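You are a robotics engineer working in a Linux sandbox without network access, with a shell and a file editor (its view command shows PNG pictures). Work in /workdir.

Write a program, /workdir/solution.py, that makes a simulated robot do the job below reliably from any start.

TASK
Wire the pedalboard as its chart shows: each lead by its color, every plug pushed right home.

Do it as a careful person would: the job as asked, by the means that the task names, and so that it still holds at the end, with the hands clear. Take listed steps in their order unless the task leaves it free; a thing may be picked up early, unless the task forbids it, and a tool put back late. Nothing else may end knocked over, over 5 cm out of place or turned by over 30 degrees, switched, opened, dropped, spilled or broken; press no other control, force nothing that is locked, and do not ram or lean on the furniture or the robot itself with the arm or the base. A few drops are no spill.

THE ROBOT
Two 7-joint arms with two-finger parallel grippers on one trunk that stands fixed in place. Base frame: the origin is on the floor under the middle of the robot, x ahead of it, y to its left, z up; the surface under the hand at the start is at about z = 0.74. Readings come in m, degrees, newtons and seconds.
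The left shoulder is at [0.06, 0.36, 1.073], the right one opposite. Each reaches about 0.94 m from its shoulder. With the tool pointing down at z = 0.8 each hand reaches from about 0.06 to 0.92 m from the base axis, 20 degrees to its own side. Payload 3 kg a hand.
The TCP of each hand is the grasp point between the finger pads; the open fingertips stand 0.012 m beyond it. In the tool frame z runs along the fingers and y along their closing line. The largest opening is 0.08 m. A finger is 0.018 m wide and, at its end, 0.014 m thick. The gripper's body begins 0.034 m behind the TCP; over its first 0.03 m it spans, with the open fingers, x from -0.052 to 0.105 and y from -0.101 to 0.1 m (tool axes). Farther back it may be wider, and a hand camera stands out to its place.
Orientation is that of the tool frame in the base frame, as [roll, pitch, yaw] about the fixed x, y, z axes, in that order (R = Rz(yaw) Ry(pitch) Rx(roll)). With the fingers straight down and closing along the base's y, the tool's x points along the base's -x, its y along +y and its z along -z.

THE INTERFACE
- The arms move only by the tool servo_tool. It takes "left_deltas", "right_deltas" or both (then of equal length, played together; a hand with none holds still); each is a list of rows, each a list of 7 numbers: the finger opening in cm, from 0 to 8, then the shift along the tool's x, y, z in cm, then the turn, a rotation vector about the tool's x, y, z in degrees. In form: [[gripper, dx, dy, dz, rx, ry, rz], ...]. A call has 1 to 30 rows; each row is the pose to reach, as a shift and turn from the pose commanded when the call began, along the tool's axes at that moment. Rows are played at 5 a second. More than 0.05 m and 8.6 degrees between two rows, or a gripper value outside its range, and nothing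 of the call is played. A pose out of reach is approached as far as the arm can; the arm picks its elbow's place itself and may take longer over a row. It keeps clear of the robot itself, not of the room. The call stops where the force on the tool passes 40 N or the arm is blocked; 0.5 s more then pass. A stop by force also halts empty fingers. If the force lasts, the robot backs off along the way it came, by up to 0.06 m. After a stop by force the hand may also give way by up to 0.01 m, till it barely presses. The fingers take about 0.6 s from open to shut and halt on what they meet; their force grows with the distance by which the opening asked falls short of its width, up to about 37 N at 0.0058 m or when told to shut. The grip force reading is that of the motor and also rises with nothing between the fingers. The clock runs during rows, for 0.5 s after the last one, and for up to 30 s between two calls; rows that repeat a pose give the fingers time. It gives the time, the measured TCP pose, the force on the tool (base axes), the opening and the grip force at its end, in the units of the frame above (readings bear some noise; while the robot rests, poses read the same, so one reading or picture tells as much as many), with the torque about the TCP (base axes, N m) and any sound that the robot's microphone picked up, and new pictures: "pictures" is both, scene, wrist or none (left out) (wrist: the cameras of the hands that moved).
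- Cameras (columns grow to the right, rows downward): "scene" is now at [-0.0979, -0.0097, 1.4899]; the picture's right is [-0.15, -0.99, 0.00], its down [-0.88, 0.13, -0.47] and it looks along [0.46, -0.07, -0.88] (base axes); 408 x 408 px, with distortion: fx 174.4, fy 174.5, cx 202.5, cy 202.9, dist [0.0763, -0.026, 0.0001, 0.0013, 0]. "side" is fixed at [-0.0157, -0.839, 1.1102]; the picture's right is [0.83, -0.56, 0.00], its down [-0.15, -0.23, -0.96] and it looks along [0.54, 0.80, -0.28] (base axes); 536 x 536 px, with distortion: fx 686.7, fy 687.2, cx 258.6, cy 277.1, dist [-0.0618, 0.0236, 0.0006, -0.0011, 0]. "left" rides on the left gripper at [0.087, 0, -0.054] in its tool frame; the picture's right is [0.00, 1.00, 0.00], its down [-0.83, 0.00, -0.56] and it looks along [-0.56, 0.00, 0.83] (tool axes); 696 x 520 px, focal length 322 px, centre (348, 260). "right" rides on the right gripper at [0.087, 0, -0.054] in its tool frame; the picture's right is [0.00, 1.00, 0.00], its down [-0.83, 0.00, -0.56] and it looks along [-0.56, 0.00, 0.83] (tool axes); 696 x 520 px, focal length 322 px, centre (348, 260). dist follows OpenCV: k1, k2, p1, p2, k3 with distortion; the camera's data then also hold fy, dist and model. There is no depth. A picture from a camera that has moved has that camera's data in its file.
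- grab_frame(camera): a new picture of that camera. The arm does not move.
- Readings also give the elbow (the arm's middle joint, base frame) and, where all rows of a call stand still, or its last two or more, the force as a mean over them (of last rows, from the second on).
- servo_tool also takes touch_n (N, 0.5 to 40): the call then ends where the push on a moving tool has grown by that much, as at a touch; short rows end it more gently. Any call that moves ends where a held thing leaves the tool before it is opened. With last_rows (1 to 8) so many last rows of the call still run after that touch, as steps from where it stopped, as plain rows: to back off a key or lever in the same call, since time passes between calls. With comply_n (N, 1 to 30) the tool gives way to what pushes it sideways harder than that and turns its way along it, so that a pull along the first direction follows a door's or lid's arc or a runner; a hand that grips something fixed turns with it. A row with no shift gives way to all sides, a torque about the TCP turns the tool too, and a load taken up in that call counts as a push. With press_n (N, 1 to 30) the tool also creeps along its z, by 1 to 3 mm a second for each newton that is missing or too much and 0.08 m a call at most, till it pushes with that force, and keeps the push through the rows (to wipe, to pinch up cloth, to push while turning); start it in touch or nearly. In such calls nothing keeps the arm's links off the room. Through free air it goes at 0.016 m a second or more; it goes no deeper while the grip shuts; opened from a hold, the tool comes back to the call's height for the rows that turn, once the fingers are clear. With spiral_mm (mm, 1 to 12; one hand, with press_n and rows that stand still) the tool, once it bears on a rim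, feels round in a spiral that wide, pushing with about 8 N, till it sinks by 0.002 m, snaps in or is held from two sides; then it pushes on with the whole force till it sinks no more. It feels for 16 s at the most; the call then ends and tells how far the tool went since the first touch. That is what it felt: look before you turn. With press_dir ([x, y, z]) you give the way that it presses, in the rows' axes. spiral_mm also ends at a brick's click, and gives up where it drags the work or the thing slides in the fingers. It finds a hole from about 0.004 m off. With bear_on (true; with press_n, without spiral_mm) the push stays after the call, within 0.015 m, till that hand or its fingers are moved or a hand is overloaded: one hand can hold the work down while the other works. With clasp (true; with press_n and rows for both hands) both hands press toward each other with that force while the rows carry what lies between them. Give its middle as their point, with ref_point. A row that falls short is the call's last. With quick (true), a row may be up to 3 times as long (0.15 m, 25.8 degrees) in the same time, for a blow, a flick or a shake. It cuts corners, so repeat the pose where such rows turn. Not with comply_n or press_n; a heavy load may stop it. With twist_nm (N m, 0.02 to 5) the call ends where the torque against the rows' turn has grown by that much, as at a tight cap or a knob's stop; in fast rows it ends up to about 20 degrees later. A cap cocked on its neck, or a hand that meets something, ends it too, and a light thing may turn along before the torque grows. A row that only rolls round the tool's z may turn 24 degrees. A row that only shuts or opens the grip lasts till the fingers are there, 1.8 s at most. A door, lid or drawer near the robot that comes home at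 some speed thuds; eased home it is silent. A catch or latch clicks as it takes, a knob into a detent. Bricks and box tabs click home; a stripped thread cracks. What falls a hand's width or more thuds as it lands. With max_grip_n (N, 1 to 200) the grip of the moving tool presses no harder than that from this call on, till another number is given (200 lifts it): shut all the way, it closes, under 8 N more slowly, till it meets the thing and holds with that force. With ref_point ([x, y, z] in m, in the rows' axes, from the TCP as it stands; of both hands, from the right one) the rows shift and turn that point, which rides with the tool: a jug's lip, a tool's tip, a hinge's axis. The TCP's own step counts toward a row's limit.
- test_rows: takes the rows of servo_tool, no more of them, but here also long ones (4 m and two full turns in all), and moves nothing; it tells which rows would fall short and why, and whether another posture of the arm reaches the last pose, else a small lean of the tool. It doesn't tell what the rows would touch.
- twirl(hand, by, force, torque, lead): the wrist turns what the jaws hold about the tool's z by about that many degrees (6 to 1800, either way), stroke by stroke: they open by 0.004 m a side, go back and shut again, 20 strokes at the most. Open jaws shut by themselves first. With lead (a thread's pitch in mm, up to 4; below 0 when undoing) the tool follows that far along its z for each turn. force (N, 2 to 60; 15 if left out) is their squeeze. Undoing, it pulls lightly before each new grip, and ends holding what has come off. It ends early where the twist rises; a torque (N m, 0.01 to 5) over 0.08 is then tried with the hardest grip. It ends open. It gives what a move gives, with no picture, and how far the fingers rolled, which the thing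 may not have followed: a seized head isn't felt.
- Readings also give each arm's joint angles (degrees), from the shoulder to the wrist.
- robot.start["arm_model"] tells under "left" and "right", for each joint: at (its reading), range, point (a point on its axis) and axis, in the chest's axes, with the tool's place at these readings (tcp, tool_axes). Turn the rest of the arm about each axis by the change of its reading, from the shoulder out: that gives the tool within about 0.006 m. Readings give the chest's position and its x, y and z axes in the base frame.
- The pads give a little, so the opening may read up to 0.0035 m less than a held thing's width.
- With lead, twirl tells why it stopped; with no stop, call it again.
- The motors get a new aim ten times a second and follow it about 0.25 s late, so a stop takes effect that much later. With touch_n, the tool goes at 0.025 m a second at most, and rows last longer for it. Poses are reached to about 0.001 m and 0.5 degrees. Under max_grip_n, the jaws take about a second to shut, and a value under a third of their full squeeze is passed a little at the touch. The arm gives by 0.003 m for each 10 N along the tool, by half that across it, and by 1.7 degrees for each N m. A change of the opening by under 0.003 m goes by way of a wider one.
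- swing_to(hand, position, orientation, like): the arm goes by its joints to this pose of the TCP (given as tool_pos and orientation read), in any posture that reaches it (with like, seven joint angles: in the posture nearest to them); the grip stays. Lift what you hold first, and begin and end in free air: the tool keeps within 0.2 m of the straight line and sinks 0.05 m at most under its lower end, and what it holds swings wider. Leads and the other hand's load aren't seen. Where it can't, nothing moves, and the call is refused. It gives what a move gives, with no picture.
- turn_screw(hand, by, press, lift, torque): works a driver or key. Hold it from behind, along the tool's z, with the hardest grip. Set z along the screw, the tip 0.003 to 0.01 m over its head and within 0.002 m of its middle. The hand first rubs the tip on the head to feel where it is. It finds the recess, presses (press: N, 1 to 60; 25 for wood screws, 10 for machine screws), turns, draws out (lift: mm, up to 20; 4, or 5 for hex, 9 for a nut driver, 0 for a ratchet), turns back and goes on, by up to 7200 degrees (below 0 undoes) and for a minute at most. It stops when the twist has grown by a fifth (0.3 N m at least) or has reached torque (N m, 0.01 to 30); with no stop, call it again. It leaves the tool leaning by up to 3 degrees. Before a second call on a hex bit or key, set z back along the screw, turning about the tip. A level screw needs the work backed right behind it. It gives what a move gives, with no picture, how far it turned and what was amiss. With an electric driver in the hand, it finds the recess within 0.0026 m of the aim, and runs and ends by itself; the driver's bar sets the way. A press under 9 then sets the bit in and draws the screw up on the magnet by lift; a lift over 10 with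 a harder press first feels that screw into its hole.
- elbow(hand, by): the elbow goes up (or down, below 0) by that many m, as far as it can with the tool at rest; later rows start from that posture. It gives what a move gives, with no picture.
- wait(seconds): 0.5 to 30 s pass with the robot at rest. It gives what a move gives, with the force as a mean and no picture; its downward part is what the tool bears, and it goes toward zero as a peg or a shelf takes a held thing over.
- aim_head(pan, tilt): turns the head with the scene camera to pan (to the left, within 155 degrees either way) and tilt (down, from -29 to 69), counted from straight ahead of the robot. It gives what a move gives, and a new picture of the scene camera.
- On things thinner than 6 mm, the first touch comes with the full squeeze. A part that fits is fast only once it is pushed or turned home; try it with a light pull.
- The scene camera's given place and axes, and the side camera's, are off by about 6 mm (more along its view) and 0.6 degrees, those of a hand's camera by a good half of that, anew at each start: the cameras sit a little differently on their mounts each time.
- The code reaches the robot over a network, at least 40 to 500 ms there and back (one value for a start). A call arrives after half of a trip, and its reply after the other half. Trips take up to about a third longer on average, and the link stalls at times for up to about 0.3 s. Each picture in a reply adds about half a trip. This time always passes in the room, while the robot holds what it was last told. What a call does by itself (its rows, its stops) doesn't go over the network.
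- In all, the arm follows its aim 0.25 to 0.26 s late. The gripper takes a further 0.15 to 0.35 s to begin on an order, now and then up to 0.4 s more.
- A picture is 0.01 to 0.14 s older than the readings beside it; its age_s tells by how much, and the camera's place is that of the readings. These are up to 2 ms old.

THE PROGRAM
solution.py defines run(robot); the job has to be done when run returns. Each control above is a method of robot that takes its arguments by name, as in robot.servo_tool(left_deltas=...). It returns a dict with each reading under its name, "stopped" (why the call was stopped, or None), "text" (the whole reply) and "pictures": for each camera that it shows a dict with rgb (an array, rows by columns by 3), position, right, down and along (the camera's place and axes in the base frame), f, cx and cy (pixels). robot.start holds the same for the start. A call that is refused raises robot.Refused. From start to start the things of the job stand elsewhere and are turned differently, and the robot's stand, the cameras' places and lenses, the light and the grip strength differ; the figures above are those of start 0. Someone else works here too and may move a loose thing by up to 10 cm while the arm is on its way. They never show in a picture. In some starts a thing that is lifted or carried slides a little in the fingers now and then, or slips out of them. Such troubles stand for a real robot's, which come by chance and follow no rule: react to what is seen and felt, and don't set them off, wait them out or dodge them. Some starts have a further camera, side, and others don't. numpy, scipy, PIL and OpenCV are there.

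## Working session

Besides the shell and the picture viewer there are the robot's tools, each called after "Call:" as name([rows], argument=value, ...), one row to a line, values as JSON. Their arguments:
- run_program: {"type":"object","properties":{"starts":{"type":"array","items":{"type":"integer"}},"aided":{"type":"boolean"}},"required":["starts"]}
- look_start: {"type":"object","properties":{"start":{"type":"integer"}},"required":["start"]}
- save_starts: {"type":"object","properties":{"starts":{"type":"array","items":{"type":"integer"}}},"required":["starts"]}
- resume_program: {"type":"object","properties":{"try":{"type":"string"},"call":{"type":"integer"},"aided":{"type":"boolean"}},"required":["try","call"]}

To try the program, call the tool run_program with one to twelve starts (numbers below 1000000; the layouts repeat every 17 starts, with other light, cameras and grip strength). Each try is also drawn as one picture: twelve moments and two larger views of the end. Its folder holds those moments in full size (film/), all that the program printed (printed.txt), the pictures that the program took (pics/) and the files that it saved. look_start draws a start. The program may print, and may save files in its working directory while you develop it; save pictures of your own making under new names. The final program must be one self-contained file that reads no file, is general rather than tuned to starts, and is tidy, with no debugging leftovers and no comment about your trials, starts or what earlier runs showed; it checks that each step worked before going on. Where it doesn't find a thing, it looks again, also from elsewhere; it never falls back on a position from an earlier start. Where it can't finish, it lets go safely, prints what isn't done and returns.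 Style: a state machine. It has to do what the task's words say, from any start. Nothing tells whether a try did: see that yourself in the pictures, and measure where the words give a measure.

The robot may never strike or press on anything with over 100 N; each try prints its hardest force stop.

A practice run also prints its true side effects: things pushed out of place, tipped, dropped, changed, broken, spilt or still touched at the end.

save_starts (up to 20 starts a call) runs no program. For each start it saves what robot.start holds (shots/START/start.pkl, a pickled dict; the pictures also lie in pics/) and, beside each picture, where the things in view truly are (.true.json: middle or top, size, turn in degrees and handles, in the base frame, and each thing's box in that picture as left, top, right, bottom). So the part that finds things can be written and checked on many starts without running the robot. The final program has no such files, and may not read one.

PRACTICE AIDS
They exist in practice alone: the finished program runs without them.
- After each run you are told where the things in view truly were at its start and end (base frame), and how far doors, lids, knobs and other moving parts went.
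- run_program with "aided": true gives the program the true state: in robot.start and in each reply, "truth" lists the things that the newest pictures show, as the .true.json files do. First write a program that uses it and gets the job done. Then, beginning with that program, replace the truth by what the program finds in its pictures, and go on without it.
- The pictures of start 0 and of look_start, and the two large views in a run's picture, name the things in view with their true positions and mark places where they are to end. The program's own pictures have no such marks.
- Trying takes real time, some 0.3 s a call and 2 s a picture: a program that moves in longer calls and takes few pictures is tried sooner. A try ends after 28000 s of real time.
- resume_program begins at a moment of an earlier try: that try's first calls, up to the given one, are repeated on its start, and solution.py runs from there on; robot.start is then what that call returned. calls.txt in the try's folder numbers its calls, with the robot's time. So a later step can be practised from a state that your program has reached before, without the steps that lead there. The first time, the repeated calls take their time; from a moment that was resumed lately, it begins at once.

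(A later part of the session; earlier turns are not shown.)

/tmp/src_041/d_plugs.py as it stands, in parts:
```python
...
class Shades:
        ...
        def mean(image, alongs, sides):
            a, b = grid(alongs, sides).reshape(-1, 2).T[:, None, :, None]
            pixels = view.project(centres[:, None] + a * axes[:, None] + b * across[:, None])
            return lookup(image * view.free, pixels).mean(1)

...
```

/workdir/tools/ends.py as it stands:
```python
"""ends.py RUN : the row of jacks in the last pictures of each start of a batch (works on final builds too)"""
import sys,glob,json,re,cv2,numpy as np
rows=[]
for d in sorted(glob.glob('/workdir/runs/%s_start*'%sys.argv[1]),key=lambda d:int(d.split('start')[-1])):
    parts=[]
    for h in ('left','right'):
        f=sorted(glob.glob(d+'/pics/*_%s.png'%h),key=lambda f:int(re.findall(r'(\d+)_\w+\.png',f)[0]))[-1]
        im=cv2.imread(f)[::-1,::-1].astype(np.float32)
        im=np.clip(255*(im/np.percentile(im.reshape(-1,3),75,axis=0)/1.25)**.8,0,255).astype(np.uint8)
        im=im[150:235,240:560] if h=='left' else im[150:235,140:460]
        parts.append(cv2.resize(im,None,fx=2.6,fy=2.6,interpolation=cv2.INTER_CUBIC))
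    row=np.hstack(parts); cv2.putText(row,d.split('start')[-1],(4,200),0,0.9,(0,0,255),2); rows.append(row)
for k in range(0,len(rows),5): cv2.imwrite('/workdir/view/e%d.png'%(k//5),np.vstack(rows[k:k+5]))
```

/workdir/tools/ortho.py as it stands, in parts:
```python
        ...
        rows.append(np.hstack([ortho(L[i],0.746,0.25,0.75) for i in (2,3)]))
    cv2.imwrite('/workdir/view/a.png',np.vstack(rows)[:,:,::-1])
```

View /workdir/view/e0.png

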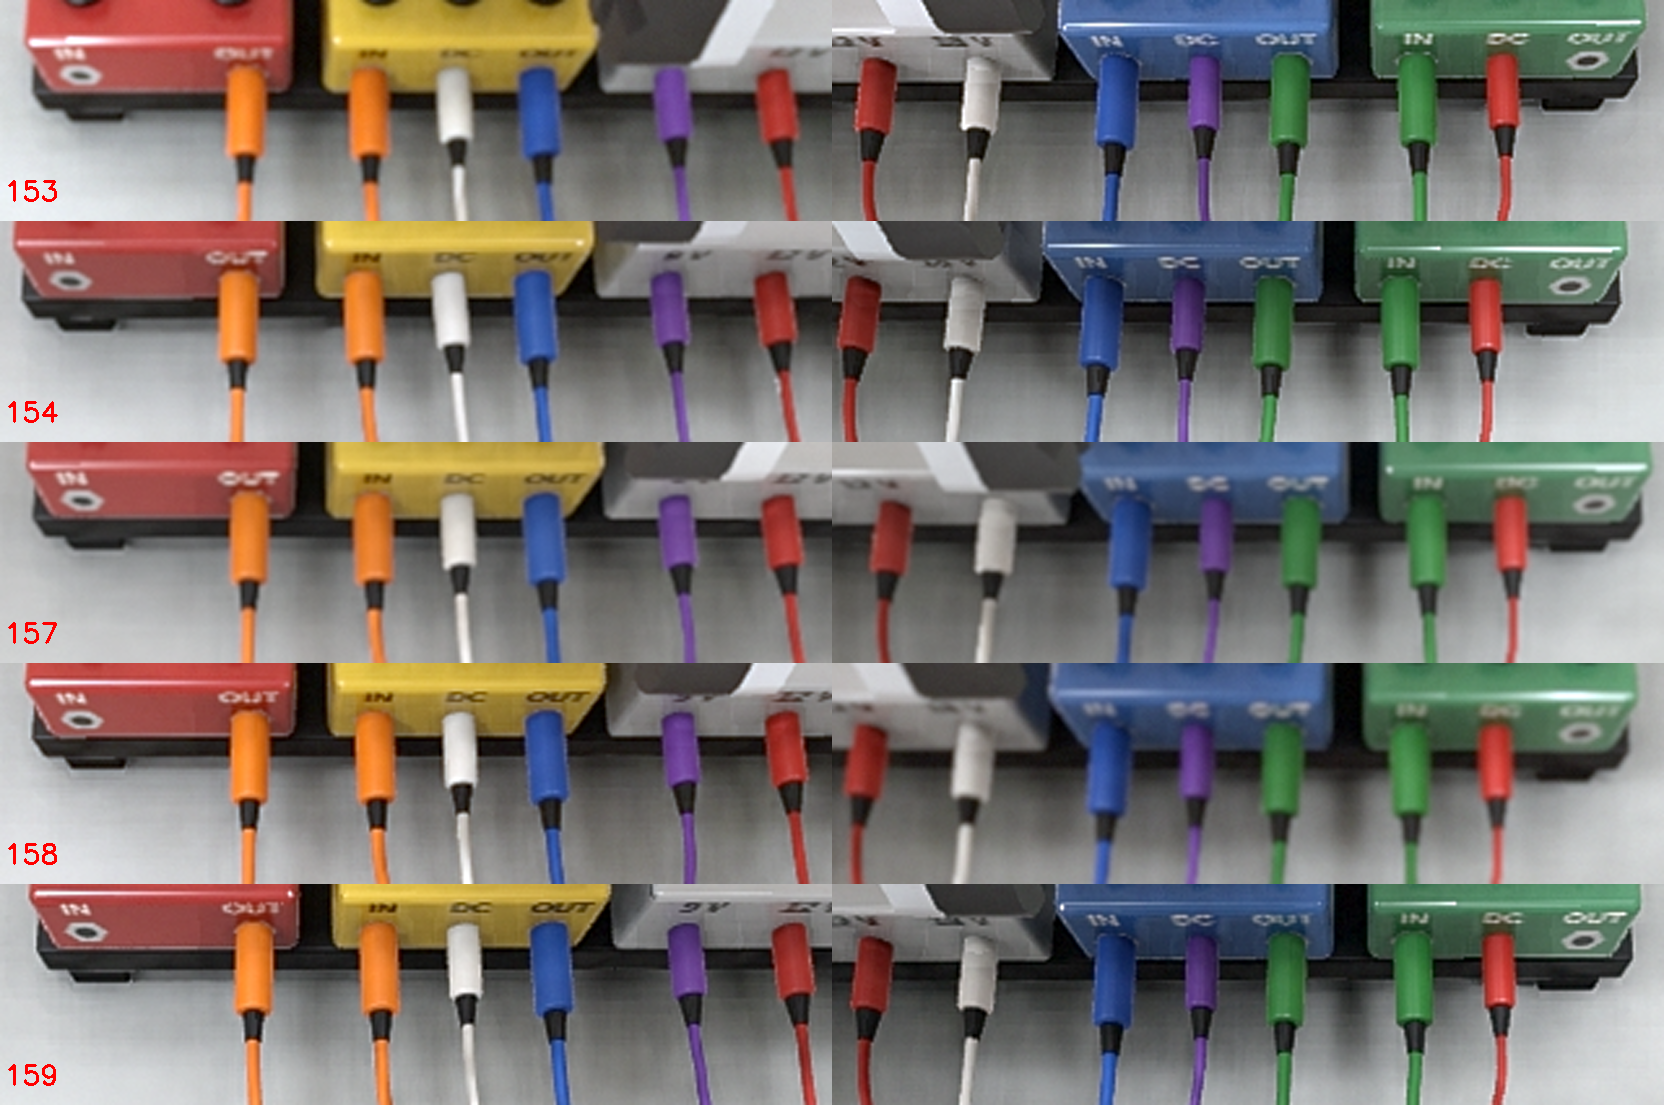

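View /workdir/view/e1.png

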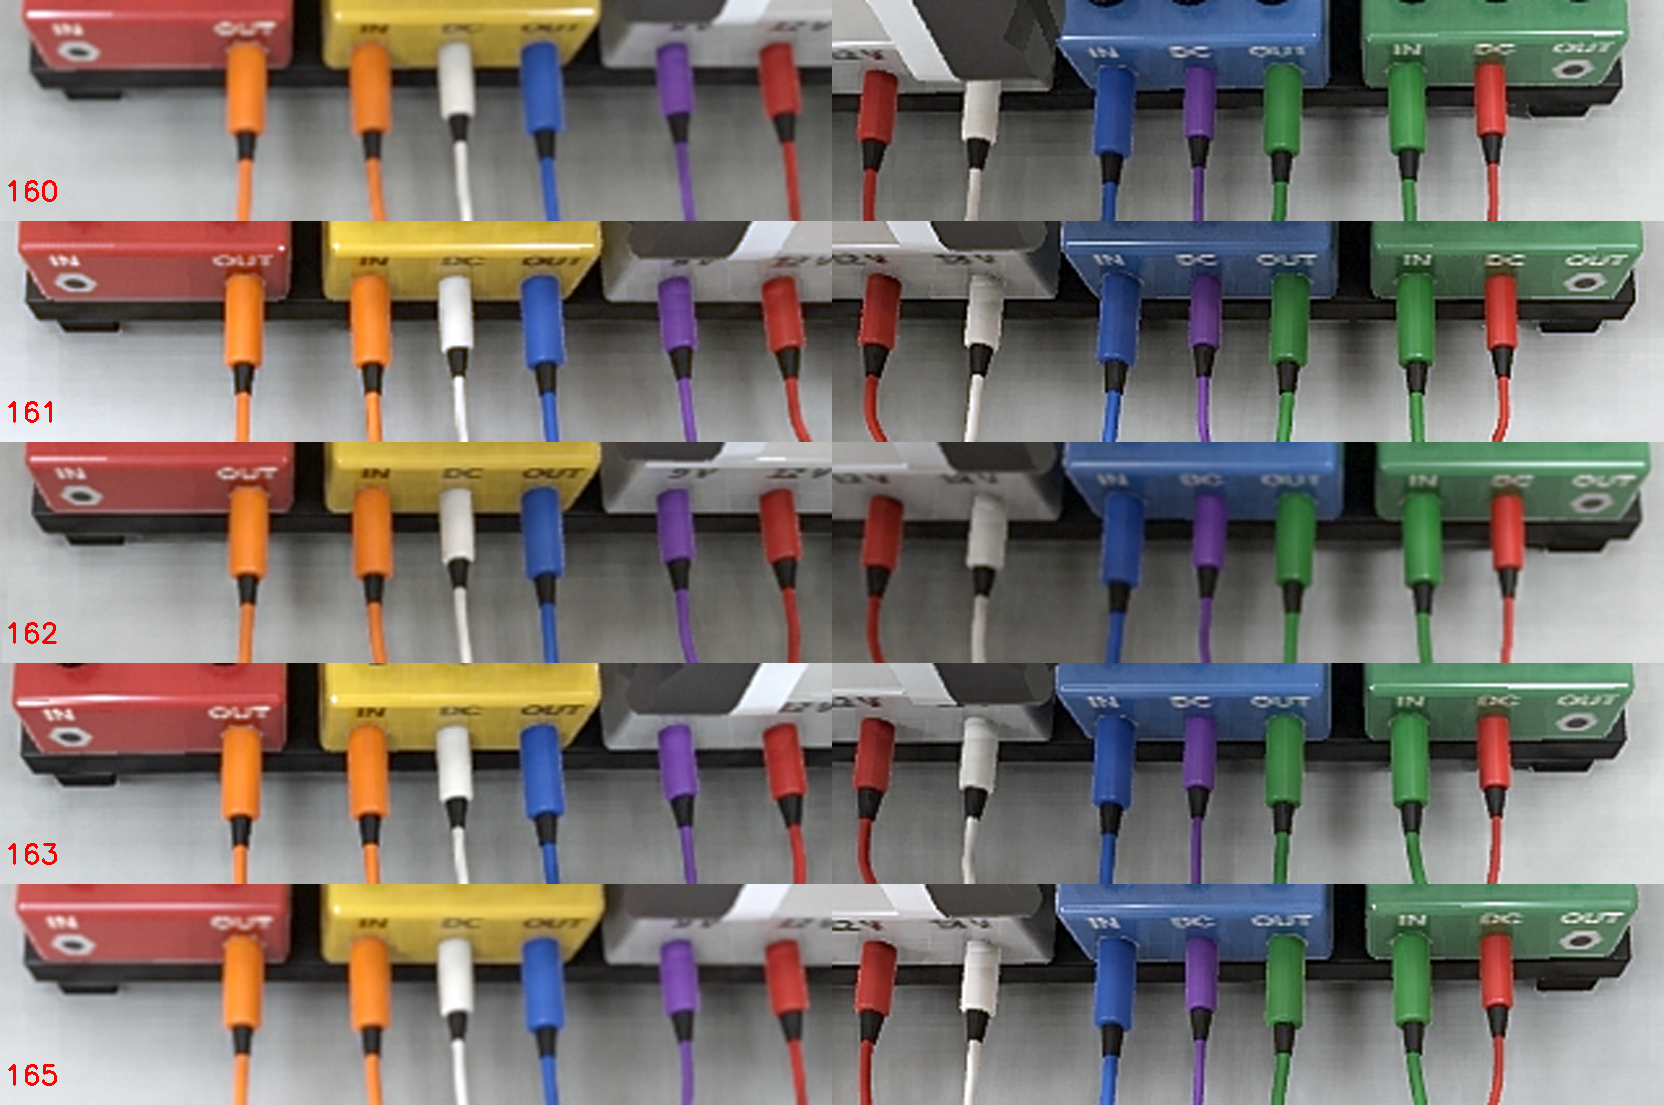

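Call:
run_program(starts=[150,164,166,169,172,173,185,500003,734521,912345])

```text
start 150: the program ran to its end; ended at 1118 s after 335 calls; force stops 0; side effects: none; picture: runs/042_start150/film.png
truly, at the start (base frame, m): orange lead middle [0.41, 0.2, 0.744]; orange plug middle [0.421, 0.324, 0.747], turned -5.0 degrees; orange plug middle [0.399, 0.076, 0.747], turned 176.0 degrees; white lead middle [0.415, -0.009, 0.743]; white plug middle [0.428, 0.162, 0.745], turned 171.0 degrees; white plug middle [0.413, -0.18, 0.745], turned 0.0 degrees; blue lead middle [0.463, 0.193, 0.744]; blue plug middle [0.47, 0.382, 0.747], turned -5.0 degrees; blue plug middle [0.47, 0.004, 0.747], turned -177.0 degrees; red lead middle [0.509, 0.025, 0.744]; red plug middle [0.561, 0.221, 0.747], turned -176.0 degrees; red plug middle [0.508, -0.179, 0.745], turned 8.0 degrees; green lead middle [0.528, 0.197, 0.744]; green plug middle [0.532, 0.322, 0.747], turned 178.0 degrees; green plug middle [0.527, 0.073, 0.747], turned 0.0 degrees; purple lead middle [0.538, 0.024, 0.743]
truly, at the end (base frame, m): orange lead middle [0.566, 0.274, 0.779]; orange plug middle [0.638, 0.241, 0.786], turned 78.0 degrees; orange plug middle [0.645, 0.286, 0.786], turned -103.0 degrees; white lead middle [0.53, 0.144, 0.771]; white plug middle [0.626, 0.212, 0.786], turned -93.0 degrees; white plug middle [0.602, 0.057, 0.786], turned 86.0 degrees; blue lead middle [0.519, 0.108, 0.768]; blue plug middle [0.602, 0.008, 0.786], turned 40.0 degrees; blue plug middle [0.628, 0.18, 0.786], turned 82.0 degrees; red lead middle [0.505, 0.003, 0.759]; red plug middle [0.608, 0.095, 0.786], turned -98.0 degrees; red plug middle [0.574, -0.128, 0.786], turned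 85.0 degrees; green lead middle [0.513, -0.066, 0.779]; green plug middle [0.593, -0.053, 0.786], turned -97.0 degrees; green plug middle [0.586, -0.098, 0.786], turned -99.0 degrees; purple lead middle [0.521, 0.067, 0.764]
The pedalboard is wired as its chart shows.

start 164: the program ran to its end; ended at 1210 s after 348 calls; force stops 0; side effects: none; picture: runs/042_start164/film.png
truly, at the start (base frame, m): orange lead middle [0.405, 0.037, 0.744]; orange plug middle [0.411, 0.162, 0.747], turned -2.0 degrees; orange plug middle [0.397, -0.087, 0.747], turned 176.0 degrees; white lead middle [0.411, -0.158, 0.743]; white plug middle [0.423, 0.012, 0.745], turned 175.0 degrees; white plug middle [0.4, -0.329, 0.745], turned -3.0 degrees; blue lead middle [0.573, -0.034, 0.743]; blue plug middle [0.56, 0.155, 0.747], turned 140.0 degrees; blue plug middle [0.587, -0.224, 0.747], turned 146.0 degrees; red lead middle [0.489, -0.026, 0.743]; red plug middle [0.483, 0.18, 0.745], turned -179.0 degrees; red plug middle [0.496, -0.232, 0.745], turned 3.0 degrees; green lead middle [0.522, 0.004, 0.744]; green plug middle [0.523, 0.128, 0.747], turned 180.0 degrees; green plug middle [0.523, -0.121, 0.747], turned 0.0 degrees; purple lead middle [0.523, -0.174, 0.743]
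truly, at the end (base frame, m): orange lead middle [0.56, 0.063, 0.78]; orange plug middle [0.637, 0.083, 0.786], turned -93.0 degrees; orange plug middle [0.635, 0.038, 0.786], turned -93.0 degrees; white lead middle [0.536, -0.067, 0.771]; white plug middle [0.625, 0.007, 0.786], turned -86.0 degrees; white plug middle [0.616, -0.148, 0.786], turned 86.0 degrees; blue lead middle [0.53, -0.104, 0.764]; blue plug middle [0.631, -0.024, 0.786], turned 83.0 degrees; blue plug middle [0.62, -0.198, 0.786], turned -97.0 degrees; red lead middle [0.52, -0.216, 0.76]; red plug middle [0.605, -0.335, 0.786], turned 81.0 degrees; red plug middle [0.618, -0.11, 0.786], turned 87.0 degrees; green lead middle [0.54, -0.274, 0.779]; green plug middle [0.614, -0.305, 0.786], turned 85.0 degrees; green plug middle [0.616, -0.259, 0.786], turned 86.0 degrees; purple lead middle [0.534, -0.145, 0.766]
The pedalboard is wired as its chart shows.

start 166: the program ran to its end; ended at 981 s after 325 calls; force stops 0; side effects: none; picture: runs/042_start166/film.png
truly, at the start (base frame, m): orange lead middle [0.283, 0.033, 0.744]; orange plug middle [0.275, 0.157, 0.747], turned 4.0 degrees; orange plug middle [0.289, -0.091, 0.747], turned -177.0 degrees; white lead middle [0.399, -0.178, 0.743]; white plug middle [0.303, -0.04, 0.745], turned 40.0 degrees; white plug middle [0.432, -0.338, 0.745], turned 173.0 degrees; blue lead middle [0.34, 0.001, 0.746]; blue plug middle [0.33, 0.19, 0.747], turned 3.0 degrees; blue plug middle [0.329, -0.188, 0.747], turned 175.0 degrees; red lead middle [0.392, -0.087, 0.745]; red plug middle [0.386, 0.118, 0.745], turned -172.0 degrees; red plug middle [0.361, -0.289, 0.745], turned -15.0 degrees; green lead middle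 [0.42, 0.09, 0.744]; green plug middle [0.426, 0.215, 0.747], turned 177.0 degrees; green plug middle [0.416, -0.034, 0.747], turned -1.0 degrees; purple lead middle [0.465, -0.091, 0.743]
truly, at the end (base frame, m): orange lead middle [0.456, 0.105, 0.779]; orange plug middle [0.529, 0.076, 0.786], turned 83.0 degrees; orange plug middle [0.533, 0.121, 0.786], turned 89.0 degrees; white lead middle [0.429, -0.024, 0.769]; white plug middle [0.519, 0.045, 0.786], turned 86.0 degrees; white plug middle [0.505, -0.109, 0.786], turned 86.0 degrees; blue lead middle [0.419, -0.063, 0.772]; blue plug middle [0.523, 0.014, 0.786], turned 85.0 degrees; blue plug middle [0.507, -0.159, 0.786], turned 85.0 degrees; red lead middle [0.407, -0.175, 0.764]; red plug middle [0.487, -0.296, 0.786], turned -96.0 degrees; red plug middle [0.508, -0.072, 0.786], turned -95.0 degrees; green lead middle [0.425, -0.232, 0.78]; green plug middle [0.497, -0.266, 0.786], turned 84.0 degrees; green plug middle [0.502, -0.22, 0.786], turned 84.0 degrees; purple lead middle [0.424, -0.104, 0.763]
The pedalboard is wired as its chart shows.

start 169: the program ran to its end; ended at 1402 s after 411 calls; force stops 0; side effects: none; picture: runs/042_start169/film.png
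truly, at the start (base frame, m): orange lead middle [0.448, 0.085, 0.744]; orange plug middle [0.444, 0.209, 0.747], turned 2.0 degrees; orange plug middle [0.45, -0.04, 0.747], turned -179.0 degrees; white lead middle [0.472, -0.087, 0.743]; white plug middle [0.463, 0.084, 0.745], turned -178.0 degrees; white plug middle [0.483, -0.258, 0.745], turned 4.0 degrees; blue lead middle [0.522, 0.089, 0.743]; blue plug middle [0.522, 0.279, 0.747], turned 139.0 degrees; blue plug middle [0.521, -0.1, 0.747], turned 134.0 degrees; red lead middle [0.61, 0.073, 0.743]; red plug middle [0.612, 0.279, 0.745], turned 179.0 degrees; red plug middle [0.61, -0.133, 0.745], turned 1.0 degrees; green lead middle [0.566, 0.061, 0.744]; green plug middle [0.567, 0.185, 0.747], turned 179.0 degrees; green plug middle [0.567, -0.064, 0.747], turned 1.0 degrees; purple lead middle [0.585, -0.061, 0.743]
truly, at the end (base frame, m): orange lead middle [0.592, 0.152, 0.779]; orange plug middle [0.666, 0.125, 0.786], turned 84.0 degrees; orange plug middle [0.669, 0.17, 0.786], turned -95.0 degrees; white lead middle [0.568, 0.021, 0.771]; white plug middle [0.647, -0.061, 0.786], turned 85.0 degrees; white plug middle [0.657, 0.094, 0.786], turned 89.0 degrees; blue lead middle [0.559, -0.018, 0.771]; blue plug middle [0.651, -0.111, 0.786], turned 75.0 degrees; blue plug middle [0.662, 0.063, 0.786], turned 87.0 degrees; red lead middle [0.551, -0.12, 0.764]; red plug middle [0.65, -0.024, 0.786], turned -92.0 degrees; red plug middle [0.636, -0.248, 0.786], turned -93.0 degrees; green lead middle [0.57, -0.192, 0.78]; green plug middle [0.648, -0.172, 0.786], turned 84.0 degrees; green plug middle [0.645, -0.218, 0.786], turned -94.0 degrees; purple lead middle [0.563, -0.058, 0.768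]
The pedalboard is wired as its chart shows.

start 172: the program ran to its end; ended at 1676 s after 473 calls; force stops 0; side effects: none; picture: runs/042_start172/film.png
truly, at the start (base frame, m): orange lead middle [0.421, 0.204, 0.744]; orange plug middle [0.42, 0.328, 0.747], turned 1.0 degrees; orange plug middle [0.421, 0.079, 0.747], turned 179.0 degrees; white lead middle [0.488, -0.001, 0.743]; white plug middle [0.477, 0.17, 0.745], turned -177.0 degrees; white plug middle [0.5, -0.172, 0.745], turned 5.0 degrees; blue lead middle [0.53, 0.124, 0.744]; blue plug middle [0.499, 0.311, 0.747], turned 10.0 degrees; blue plug middle [0.56, -0.063, 0.747], turned -172.0 degrees; red lead middle [0.57, -0.034, 0.743]; red plug middle [0.539, 0.17, 0.745], turned -172.0 degrees; red plug middle [0.604, -0.237, 0.745], turned 4.0 degrees; green lead middle [0.567, 0.156, 0.744]; green plug middle [0.568, 0.281, 0.747], turned 179.0 degrees; green plug middle [0.567, 0.032, 0.747], turned 0.0 degrees; purple lead middle [0.55, 0.023, 0.747]
truly, at the end (base frame, m): orange lead middle [0.559, 0.182, 0.779]; orange plug middle [0.633, 0.211, 0.786], turned -84.0 degrees; orange plug middle [0.636, 0.166, 0.786], turned -88.0 degrees; white lead middle [0.55, 0.051, 0.774]; white plug middle [0.63, 0.134, 0.786], turned -86.0 degrees; white plug middle [0.639, -0.021, 0.786], turned 92.0 degrees; blue lead middle [0.546, 0.013, 0.77]; blue plug middle [0.639, 0.104, 0.786], turned -86.0 degrees; blue plug middle [0.649, -0.07, 0.786], turned -87.0 degrees; red lead middle [0.551, -0.091, 0.762]; red plug middle [0.637, 0.016, 0.786], turned -87.0 degrees; red plug middle [0.649, -0.208, 0.786], turned -87.0 degrees; green lead middle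 [0.578, -0.159, 0.778]; green plug middle [0.654, -0.177, 0.786], turned -85.0 degrees; green plug middle [0.652, -0.132, 0.786], turned -88.0 degrees; purple lead middle [0.558, -0.028, 0.762]
The pedalboard is wired as its chart shows.

start 173: the program ran to its end; ended at 1062 s after 366 calls; force stops 0; side effects: none; picture: runs/042_start173/film.png
truly, at the start (base frame, m): orange lead middle [0.359, 0.192, 0.744]; orange plug middle [0.372, 0.316, 0.747], turned -5.0 degrees; orange plug middle [0.347, 0.068, 0.747], turned 176.0 degrees; white lead middle [0.358, -0.016, 0.743]; white plug middle [0.4, 0.148, 0.746], turned 161.0 degrees; white plug middle [0.34, -0.186, 0.745], turned -7.0 degrees; blue lead middle [0.42, 0.191, 0.743]; blue plug middle [0.42, 0.381, 0.747], turned 119.0 degrees; blue plug middle [0.421, 0.002, 0.747], turned 80.0 degrees; red lead middle [0.391, 0.095, 0.744]; red plug middle [0.455, 0.291, 0.746], turned 162.0 degrees; red plug middle [0.329, -0.101, 0.746], turned -21.0 degrees; green lead middle [0.467, 0.257, 0.744]; green plug middle [0.473, 0.381, 0.747], turned 177.0 degrees; green plug middle [0.463, 0.132, 0.747], turned -1.0 degrees; purple lead middle [0.487, 0.051, 0.743]
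truly, at the end (base frame, m): orange lead middle [0.457, 0.237, 0.779]; orange plug middle [0.533, 0.216, 0.786], turned 81.0 degrees; orange plug middle [0.533, 0.261, 0.786], turned -91.0 degrees; white lead middle [0.441, 0.105, 0.773]; white plug middle [0.526, 0.184, 0.786], turned 73.0 degrees; white plug middle [0.528, 0.029, 0.786], turned -91.0 degrees; blue lead middle [0.436, 0.066, 0.77]; blue plug middle [0.535, -0.02, 0.786], turned 89.0 degrees; blue plug middle [0.534, 0.154, 0.786], turned 91.0 degrees; red lead middle [0.437, -0.048, 0.761]; red plug middle [0.527, 0.067, 0.786], turned 91.0 degrees; red plug middle [0.529, -0.158, 0.786], turned 91.0 degrees; green lead middle [0.46, -0.101, 0.78]; green plug middle [0.536, -0.127, 0.786], turned 89.0 degrees; green plug middle [0.536, -0.082, 0.786], turned 90.0 degrees; purple lead middle [0.447, 0.033, 0.762]
The pedalboard is wired as its chart shows.

start 185: the program ran to its end; ended at 1378 s after 449 calls; force stops 0; side effects: none; picture: runs/042_start185/film.png
truly, at the start (base frame, m): orange lead middle [0.36, 0.169, 0.744]; orange plug middle [0.364, 0.294, 0.747], turned -1.0 degrees; orange plug middle [0.354, 0.045, 0.747], turned 177.0 degrees; white lead middle [0.378, -0.018, 0.743]; white plug middle [0.385, 0.154, 0.745], turned 177.0 degrees; white plug middle [0.373, -0.189, 0.745], turned -1.0 degrees; blue lead middle [0.407, 0.105, 0.743]; blue plug middle [0.407, 0.294, 0.747], turned 148.0 degrees; blue plug middle [0.407, -0.084, 0.747], turned 129.0 degrees; red lead middle [0.441, 0.119, 0.743]; red plug middle [0.44, 0.325, 0.745], turned 179.0 degrees; red plug middle [0.443, -0.087, 0.745], turned 2.0 degrees; green lead middle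 [0.468, 0.192, 0.744]; green plug middle [0.476, 0.316, 0.747], turned 176.0 degrees; green plug middle [0.462, 0.068, 0.747], turned -2.0 degrees; purple lead middle [0.492, -0.029, 0.743]
truly, at the end (base frame, m): orange lead middle [0.459, 0.217, 0.78]; orange plug middle [0.536, 0.196, 0.786], turned 90.0 degrees; orange plug middle [0.535, 0.241, 0.786], turned -98.0 degrees; white lead middle [0.446, 0.083, 0.769]; white plug middle [0.53, 0.009, 0.786], turned 90.0 degrees; white plug middle [0.529, 0.165, 0.786], turned -90.0 degrees; blue lead middle [0.44, 0.045, 0.768]; blue plug middle [0.537, -0.04, 0.786], turned -80.0 degrees; blue plug middle [0.536, 0.134, 0.786], turned 92.0 degrees; red lead middle [0.438, -0.062, 0.761]; red plug middle [0.529, 0.047, 0.786], turned -87.0 degrees; red plug middle [0.531, -0.178, 0.786], turned -91.0 degrees; green lead middle [0.462, -0.122, 0.778]; green plug middle [0.538, -0.147, 0.786], turned 89.0 degrees; green plug middle [0.538, -0.101, 0.786], turned 90.0 degrees; purple lead middle [0.448, 0.007, 0.762]
The pedalboard is wired as its chart shows.

start 500003: the program ran to its end; ended at 1329 s after 431 calls; force stops 0; side effects: none; picture: runs/042_start500003/film.png
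truly, at the start (base frame, m): orange lead middle [0.448, 0.085, 0.744]; orange plug middle [0.443, 0.21, 0.747], turned 2.0 degrees; orange plug middle [0.45, -0.039, 0.747], turned -179.0 degrees; white lead middle [0.472, -0.087, 0.743]; white plug middle [0.463, 0.084, 0.745], turned -178.0 degrees; white plug middle [0.483, -0.258, 0.745], turned 4.0 degrees; blue lead middle [0.522, 0.089, 0.743]; blue plug middle [0.522, 0.279, 0.747], turned 139.0 degrees; blue plug middle [0.521, -0.1, 0.747], turned 134.0 degrees; red lead middle [0.61, 0.073, 0.743]; red plug middle [0.611, 0.279, 0.745], turned 179.0 degrees; red plug middle [0.61, -0.133, 0.745], turned 1.0 degrees; green lead middle [0.566, 0.061, 0.744]; green plug middle [0.567, 0.185, 0.747], turned 179.0 degrees; green plug middle [0.567, -0.064, 0.747], turned 1.0 degrees; purple lead middle [0.585, -0.061, 0.743]
truly, at the end (base frame, m): orange lead middle [0.592, 0.152, 0.779]; orange plug middle [0.666, 0.125, 0.786], turned 84.0 degrees; orange plug middle [0.669, 0.17, 0.786], turned -97.0 degrees; white lead middle [0.568, 0.02, 0.771]; white plug middle [0.647, -0.061, 0.786], turned 86.0 degrees; white plug middle [0.657, 0.094, 0.786], turned 84.0 degrees; blue lead middle [0.559, -0.019, 0.77]; blue plug middle [0.651, -0.11, 0.786], turned 83.0 degrees; blue plug middle [0.662, 0.063, 0.786], turned 87.0 degrees; red lead middle [0.551, -0.121, 0.764]; red plug middle [0.649, -0.023, 0.786], turned -92.0 degrees; red plug middle [0.636, -0.248, 0.786], turned -93.0 degrees; green lead middle [0.57, -0.192, 0.779]; green plug middle [0.648, -0.172, 0.786], turned 85.0 degrees; green plug middle [0.645, -0.218, 0.786], turned -124.0 degrees; purple lead middle [0.564, -0.061, 0.767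]
The pedalboard is wired as its chart shows.

start 734521: the program ran to its end; ended at 1236 s after 425 calls; force stops 0; side effects: none; picture: runs/042_start734521/film.png
truly, at the start (base frame, m): orange lead middle [0.421, 0.204, 0.744]; orange plug middle [0.42, 0.328, 0.747], turned 1.0 degrees; orange plug middle [0.421, 0.079, 0.747], turned 179.0 degrees; white lead middle [0.488, -0.001, 0.743]; white plug middle [0.477, 0.17, 0.745], turned -177.0 degrees; white plug middle [0.5, -0.172, 0.745], turned 5.0 degrees; blue lead middle [0.53, 0.124, 0.744]; blue plug middle [0.499, 0.311, 0.747], turned 10.0 degrees; blue plug middle [0.56, -0.063, 0.747], turned -172.0 degrees; red lead middle [0.57, -0.034, 0.743]; red plug middle [0.539, 0.17, 0.745], turned -172.0 degrees; red plug middle [0.604, -0.237, 0.745], turned 4.0 degrees; green lead middle [0.567, 0.156, 0.744]; green plug middle [0.568, 0.28, 0.747], turned 179.0 degrees; green plug middle [0.567, 0.031, 0.747], turned 0.0 degrees; purple lead middle [0.55, 0.022, 0.747]
truly, at the end (base frame, m): orange lead middle [0.558, 0.182, 0.78]; orange plug middle [0.632, 0.21, 0.786], turned -86.0 degrees; orange plug middle [0.635, 0.165, 0.786], turned -87.0 degrees; white lead middle [0.548, 0.048, 0.772]; white plug middle [0.629, 0.133, 0.786], turned -83.0 degrees; white plug middle [0.638, -0.022, 0.786], turned 104.0 degrees; blue lead middle [0.546, 0.011, 0.769]; blue plug middle [0.648, -0.071, 0.786], turned -80.0 degrees; blue plug middle [0.638, 0.103, 0.786], turned 95.0 degrees; red lead middle [0.553, -0.099, 0.76]; red plug middle [0.649, -0.209, 0.786], turned -86.0 degrees; red plug middle [0.636, 0.016, 0.786], turned -87.0 degrees; green lead middle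 [0.578, -0.161, 0.777]; green plug middle [0.654, -0.178, 0.786], turned -86.0 degrees; green plug middle [0.652, -0.132, 0.786], turned -87.0 degrees; purple lead middle [0.557, -0.03, 0.769]
The pedalboard is wired as its chart shows.

start 912345: the program ran to its end; ended at 1068 s after 345 calls; force stops 0; side effects: none; picture: runs/042_start912345/film.png
truly, at the start (base frame, m): orange lead middle [0.352, 0.072, 0.745]; orange plug middle [0.353, 0.196, 0.747], turned 179.0 degrees; orange plug middle [0.367, -0.051, 0.747], turned 7.0 degrees; white lead middle [0.337, -0.09, 0.743]; white plug middle [0.322, 0.081, 0.745], turned -176.0 degrees; white plug middle [0.355, -0.26, 0.745], turned 6.0 degrees; blue lead middle [0.4, 0.066, 0.743]; blue plug middle [0.392, 0.255, 0.747], turned 141.0 degrees; blue plug middle [0.409, -0.123, 0.747], turned 137.0 degrees; red lead middle [0.464, 0.063, 0.743]; red plug middle [0.456, 0.269, 0.745], turned -179.0 degrees; red plug middle [0.474, -0.144, 0.745], turned 4.0 degrees; green lead middle [0.506, 0.127, 0.744]; green plug middle [0.502, 0.251, 0.747], turned -178.0 degrees; green plug middle [0.513, 0.002, 0.747], turned 3.0 degrees; purple lead middle [0.489, -0.086, 0.743]
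truly, at the end (base frame, m): orange lead middle [0.466, 0.154, 0.78]; orange plug middle [0.54, 0.184, 0.786], turned -83.0 degrees; orange plug middle [0.544, 0.139, 0.786], turned -86.0 degrees; white lead middle [0.461, 0.022, 0.773]; white plug middle [0.539, 0.108, 0.786], turned 87.0 degrees; white plug middle [0.553, -0.048, 0.786], turned -87.0 degrees; blue lead middle [0.459, -0.019, 0.77]; blue plug middle [0.564, -0.096, 0.786], turned 91.0 degrees; blue plug middle [0.549, 0.077, 0.786], turned 96.0 degrees; red lead middle [0.469, -0.131, 0.759]; red plug middle [0.569, -0.234, 0.786], turned -82.0 degrees; red plug middle [0.549, -0.01, 0.786], turned 98.0 degrees; green lead middle [0.495, -0.183, 0.787]; green plug middle [0.57, -0.157, 0.786], turned -87.0 degrees; green plug middle [0.574, -0.203, 0.786], turned -84.0 degrees; purple lead middle [0.471, -0.057, 0.765]
The pedalboard is wired as its chart shows.
```

```bash
cd /workdir && python3 tools/ends.py 042; cat runs/042_*/printed.txt | sort | uniq -c; for d in runs/04[12]_start*; do echo -n "$d $(ls $d/pics/*.png | wc -l); "; done; echo; ls runs/042_start172/pics | head -30 | tr '\n' ' '; cat runs/042_start172/pics/$(ls runs/042_start172/pics | grep json | sed -n 20p); head -5 runs/042_start172/calls.txt
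```

```text
     10 The pedalboard is wired as its chart shows.
runs/041_start153 113; runs/041_start154 109; runs/041_start157 107; runs/041_start158 109; runs/041_start159 112; runs/041_start160 113; runs/041_start161 107; runs/041_start162 103; runs/041_start163 107; runs/041_start165 120; runs/042_start150 103; runs/042_start164 103; runs/042_start166 103; runs/042_start169 131; runs/042_start172 139; runs/042_start173 110; runs/042_start185 129; runs/042_start500003 124; runs/042_start734521 117; runs/042_start912345 107; 
000_left.json 000_left.png 000_right.json 000_right.png 000_scene.json 000_scene.png 000_side.json 000_side.png 003_left.json 003_left.png 003_right.json 003_right.png 006_left.json 006_left.png 007_left.json 007_left.png 008_left.json 008_left.png 010_left.json 010_left.png 011_left.json 011_left.png 015_right.json 015_right.png 017_right.json 017_right.png 018_right.json 018_right.png 020_right.json 020_right.png {"position": [0.5664, 0.2284, 0.9641], "right": [-0.059, 0.9983, 0.0027], "down": [0.942, 0.0547, 0.331], "along": [0.3303, 0.022, -0.9436], "f": 322.4, "cx": 348.0, "cy": 260.0, "age_s": 0.111}1 1.4 s swing_to
2 3.2 s swing_to
3 4.6 s servo_tool
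4 8.5 s swing_to
5 10.7 s servo_tool
```

View /workdir/view/e0.png

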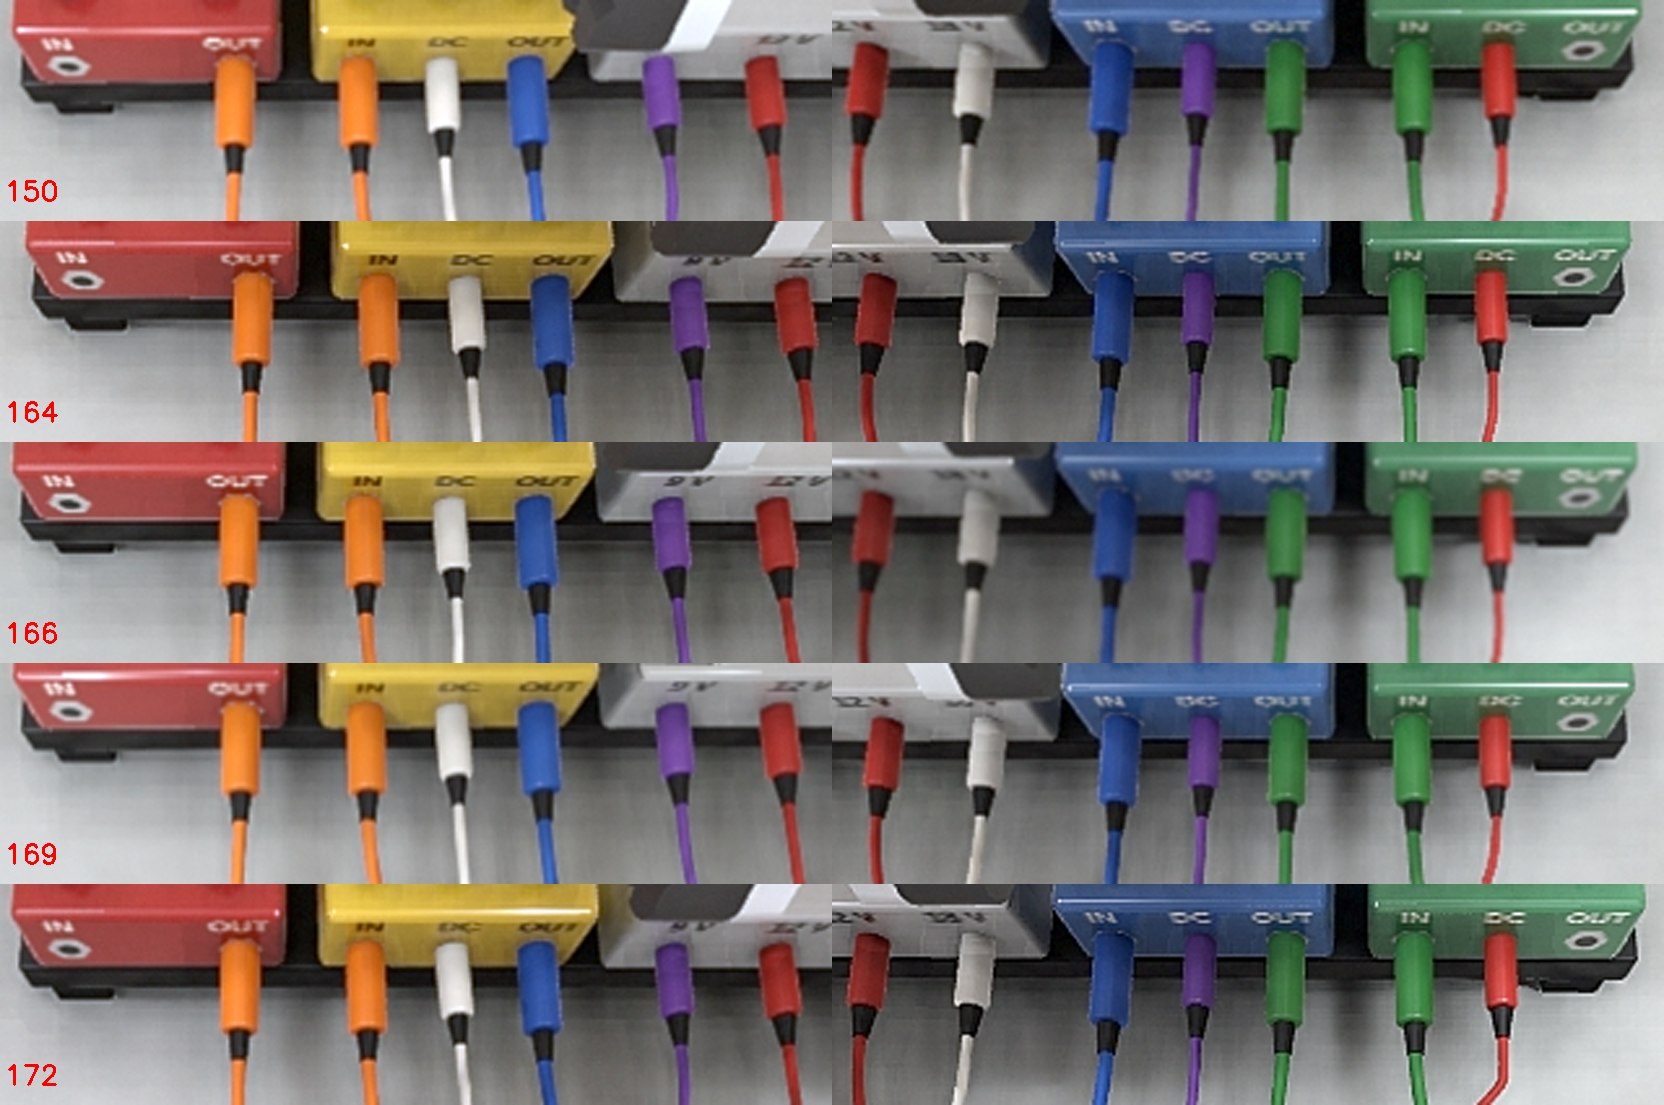

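View /workdir/view/e1.png

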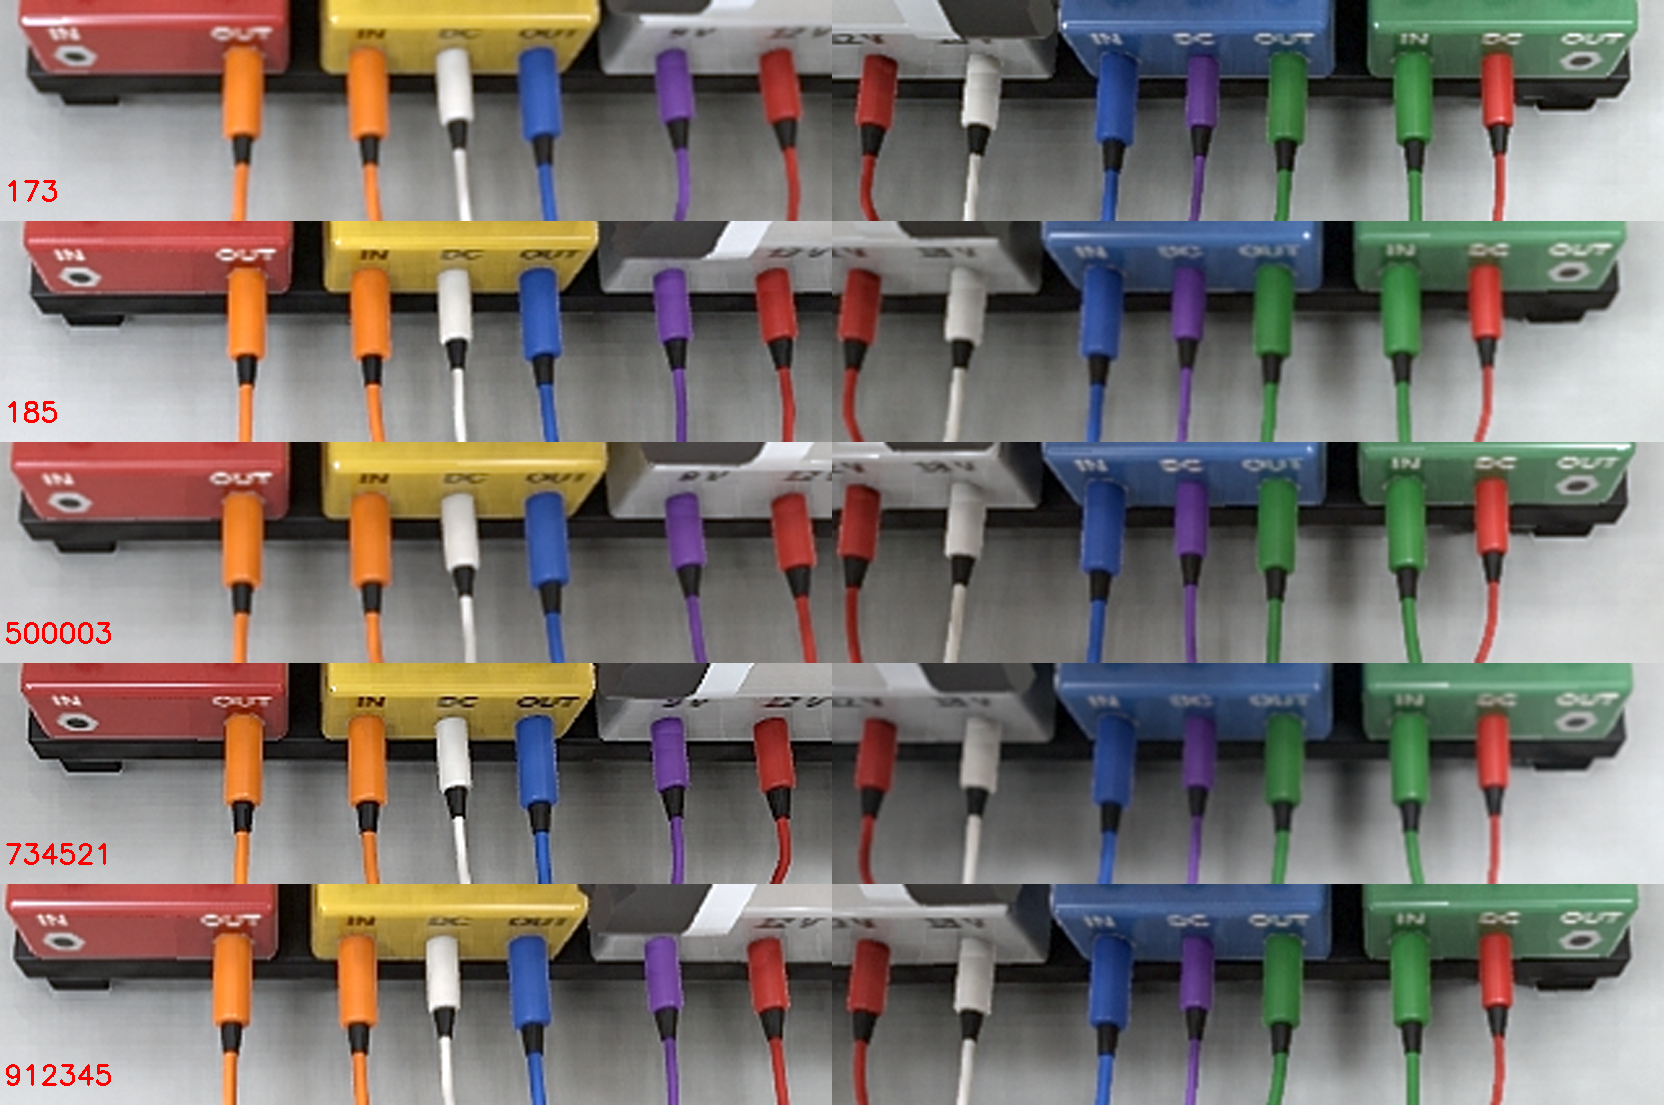

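```bash
cd /workdir && cat > tools/empties.py <<'EOF'
"""empties.py RUN... : crops of all wrist pictures in which the jaws are shut to less than a plug's width"""
import sys,glob,re,cv2,json,numpy as np
out=[]
for run in sys.argv[1:]:
  for d in sorted(glob.glob('/workdir/runs/%s_start*'%run),key=lambda d:int(d.split('start')[-1])):
    for f in sorted(glob.glob(d+'/pics/*_left.png')+glob.glob(d+'/pics/*_right.png')):
        im=cv2.imread(f)[::-1,::-1].astype(np.float32)
        w=np.percentile(im.reshape(-1,3),75,axis=0); n=im/w
        dark=(n.max(2)<0.55)&((n.max(2)-n.min(2))<0.12)
        a,b=dark[100:150,328:339].mean(),dark[100:150,357:368].mean()
        if min(a,b)>0.8 and dark[100:150,250:285].mean()<0.9:
            c=np.clip(255*(n[40:260,258:438]/1.25)**.8,0,255).astype(np.uint8).copy()
            cv2.putText(c,'%s #%s'%(d.split('start')[-1],re.findall(r'(\d+)_\w+\.png',f)[0]),(2,14),0,0.5,(0,0,255),2); out.append(c)
print(len(out))
cols=9; out=out[:54]; out+=[np.zeros_like(out[0])]*(-len(out)%cols)
cv2.imwrite('/workdir/view/a.png',np.vstack([np.hstack(out[k:k+cols]) for k in range(0,len(out),cols)]))
EOF
python3 tools/empties.py 041 042
python3 - <<'EOF'
import glob,cv2,numpy as np,json
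ims=[]
for s in (500003,734521,912345):
    fs=sorted(glob.glob('/workdir/runs/042_start%d/pics/*_right.png'%s))
    ims.append(cv2.imread(fs[7])[::-1,::-1][:420,100:620])
cv2.imwrite('/workdir/view/b.png',np.hstack(ims))
EOF
```

```text
45
```

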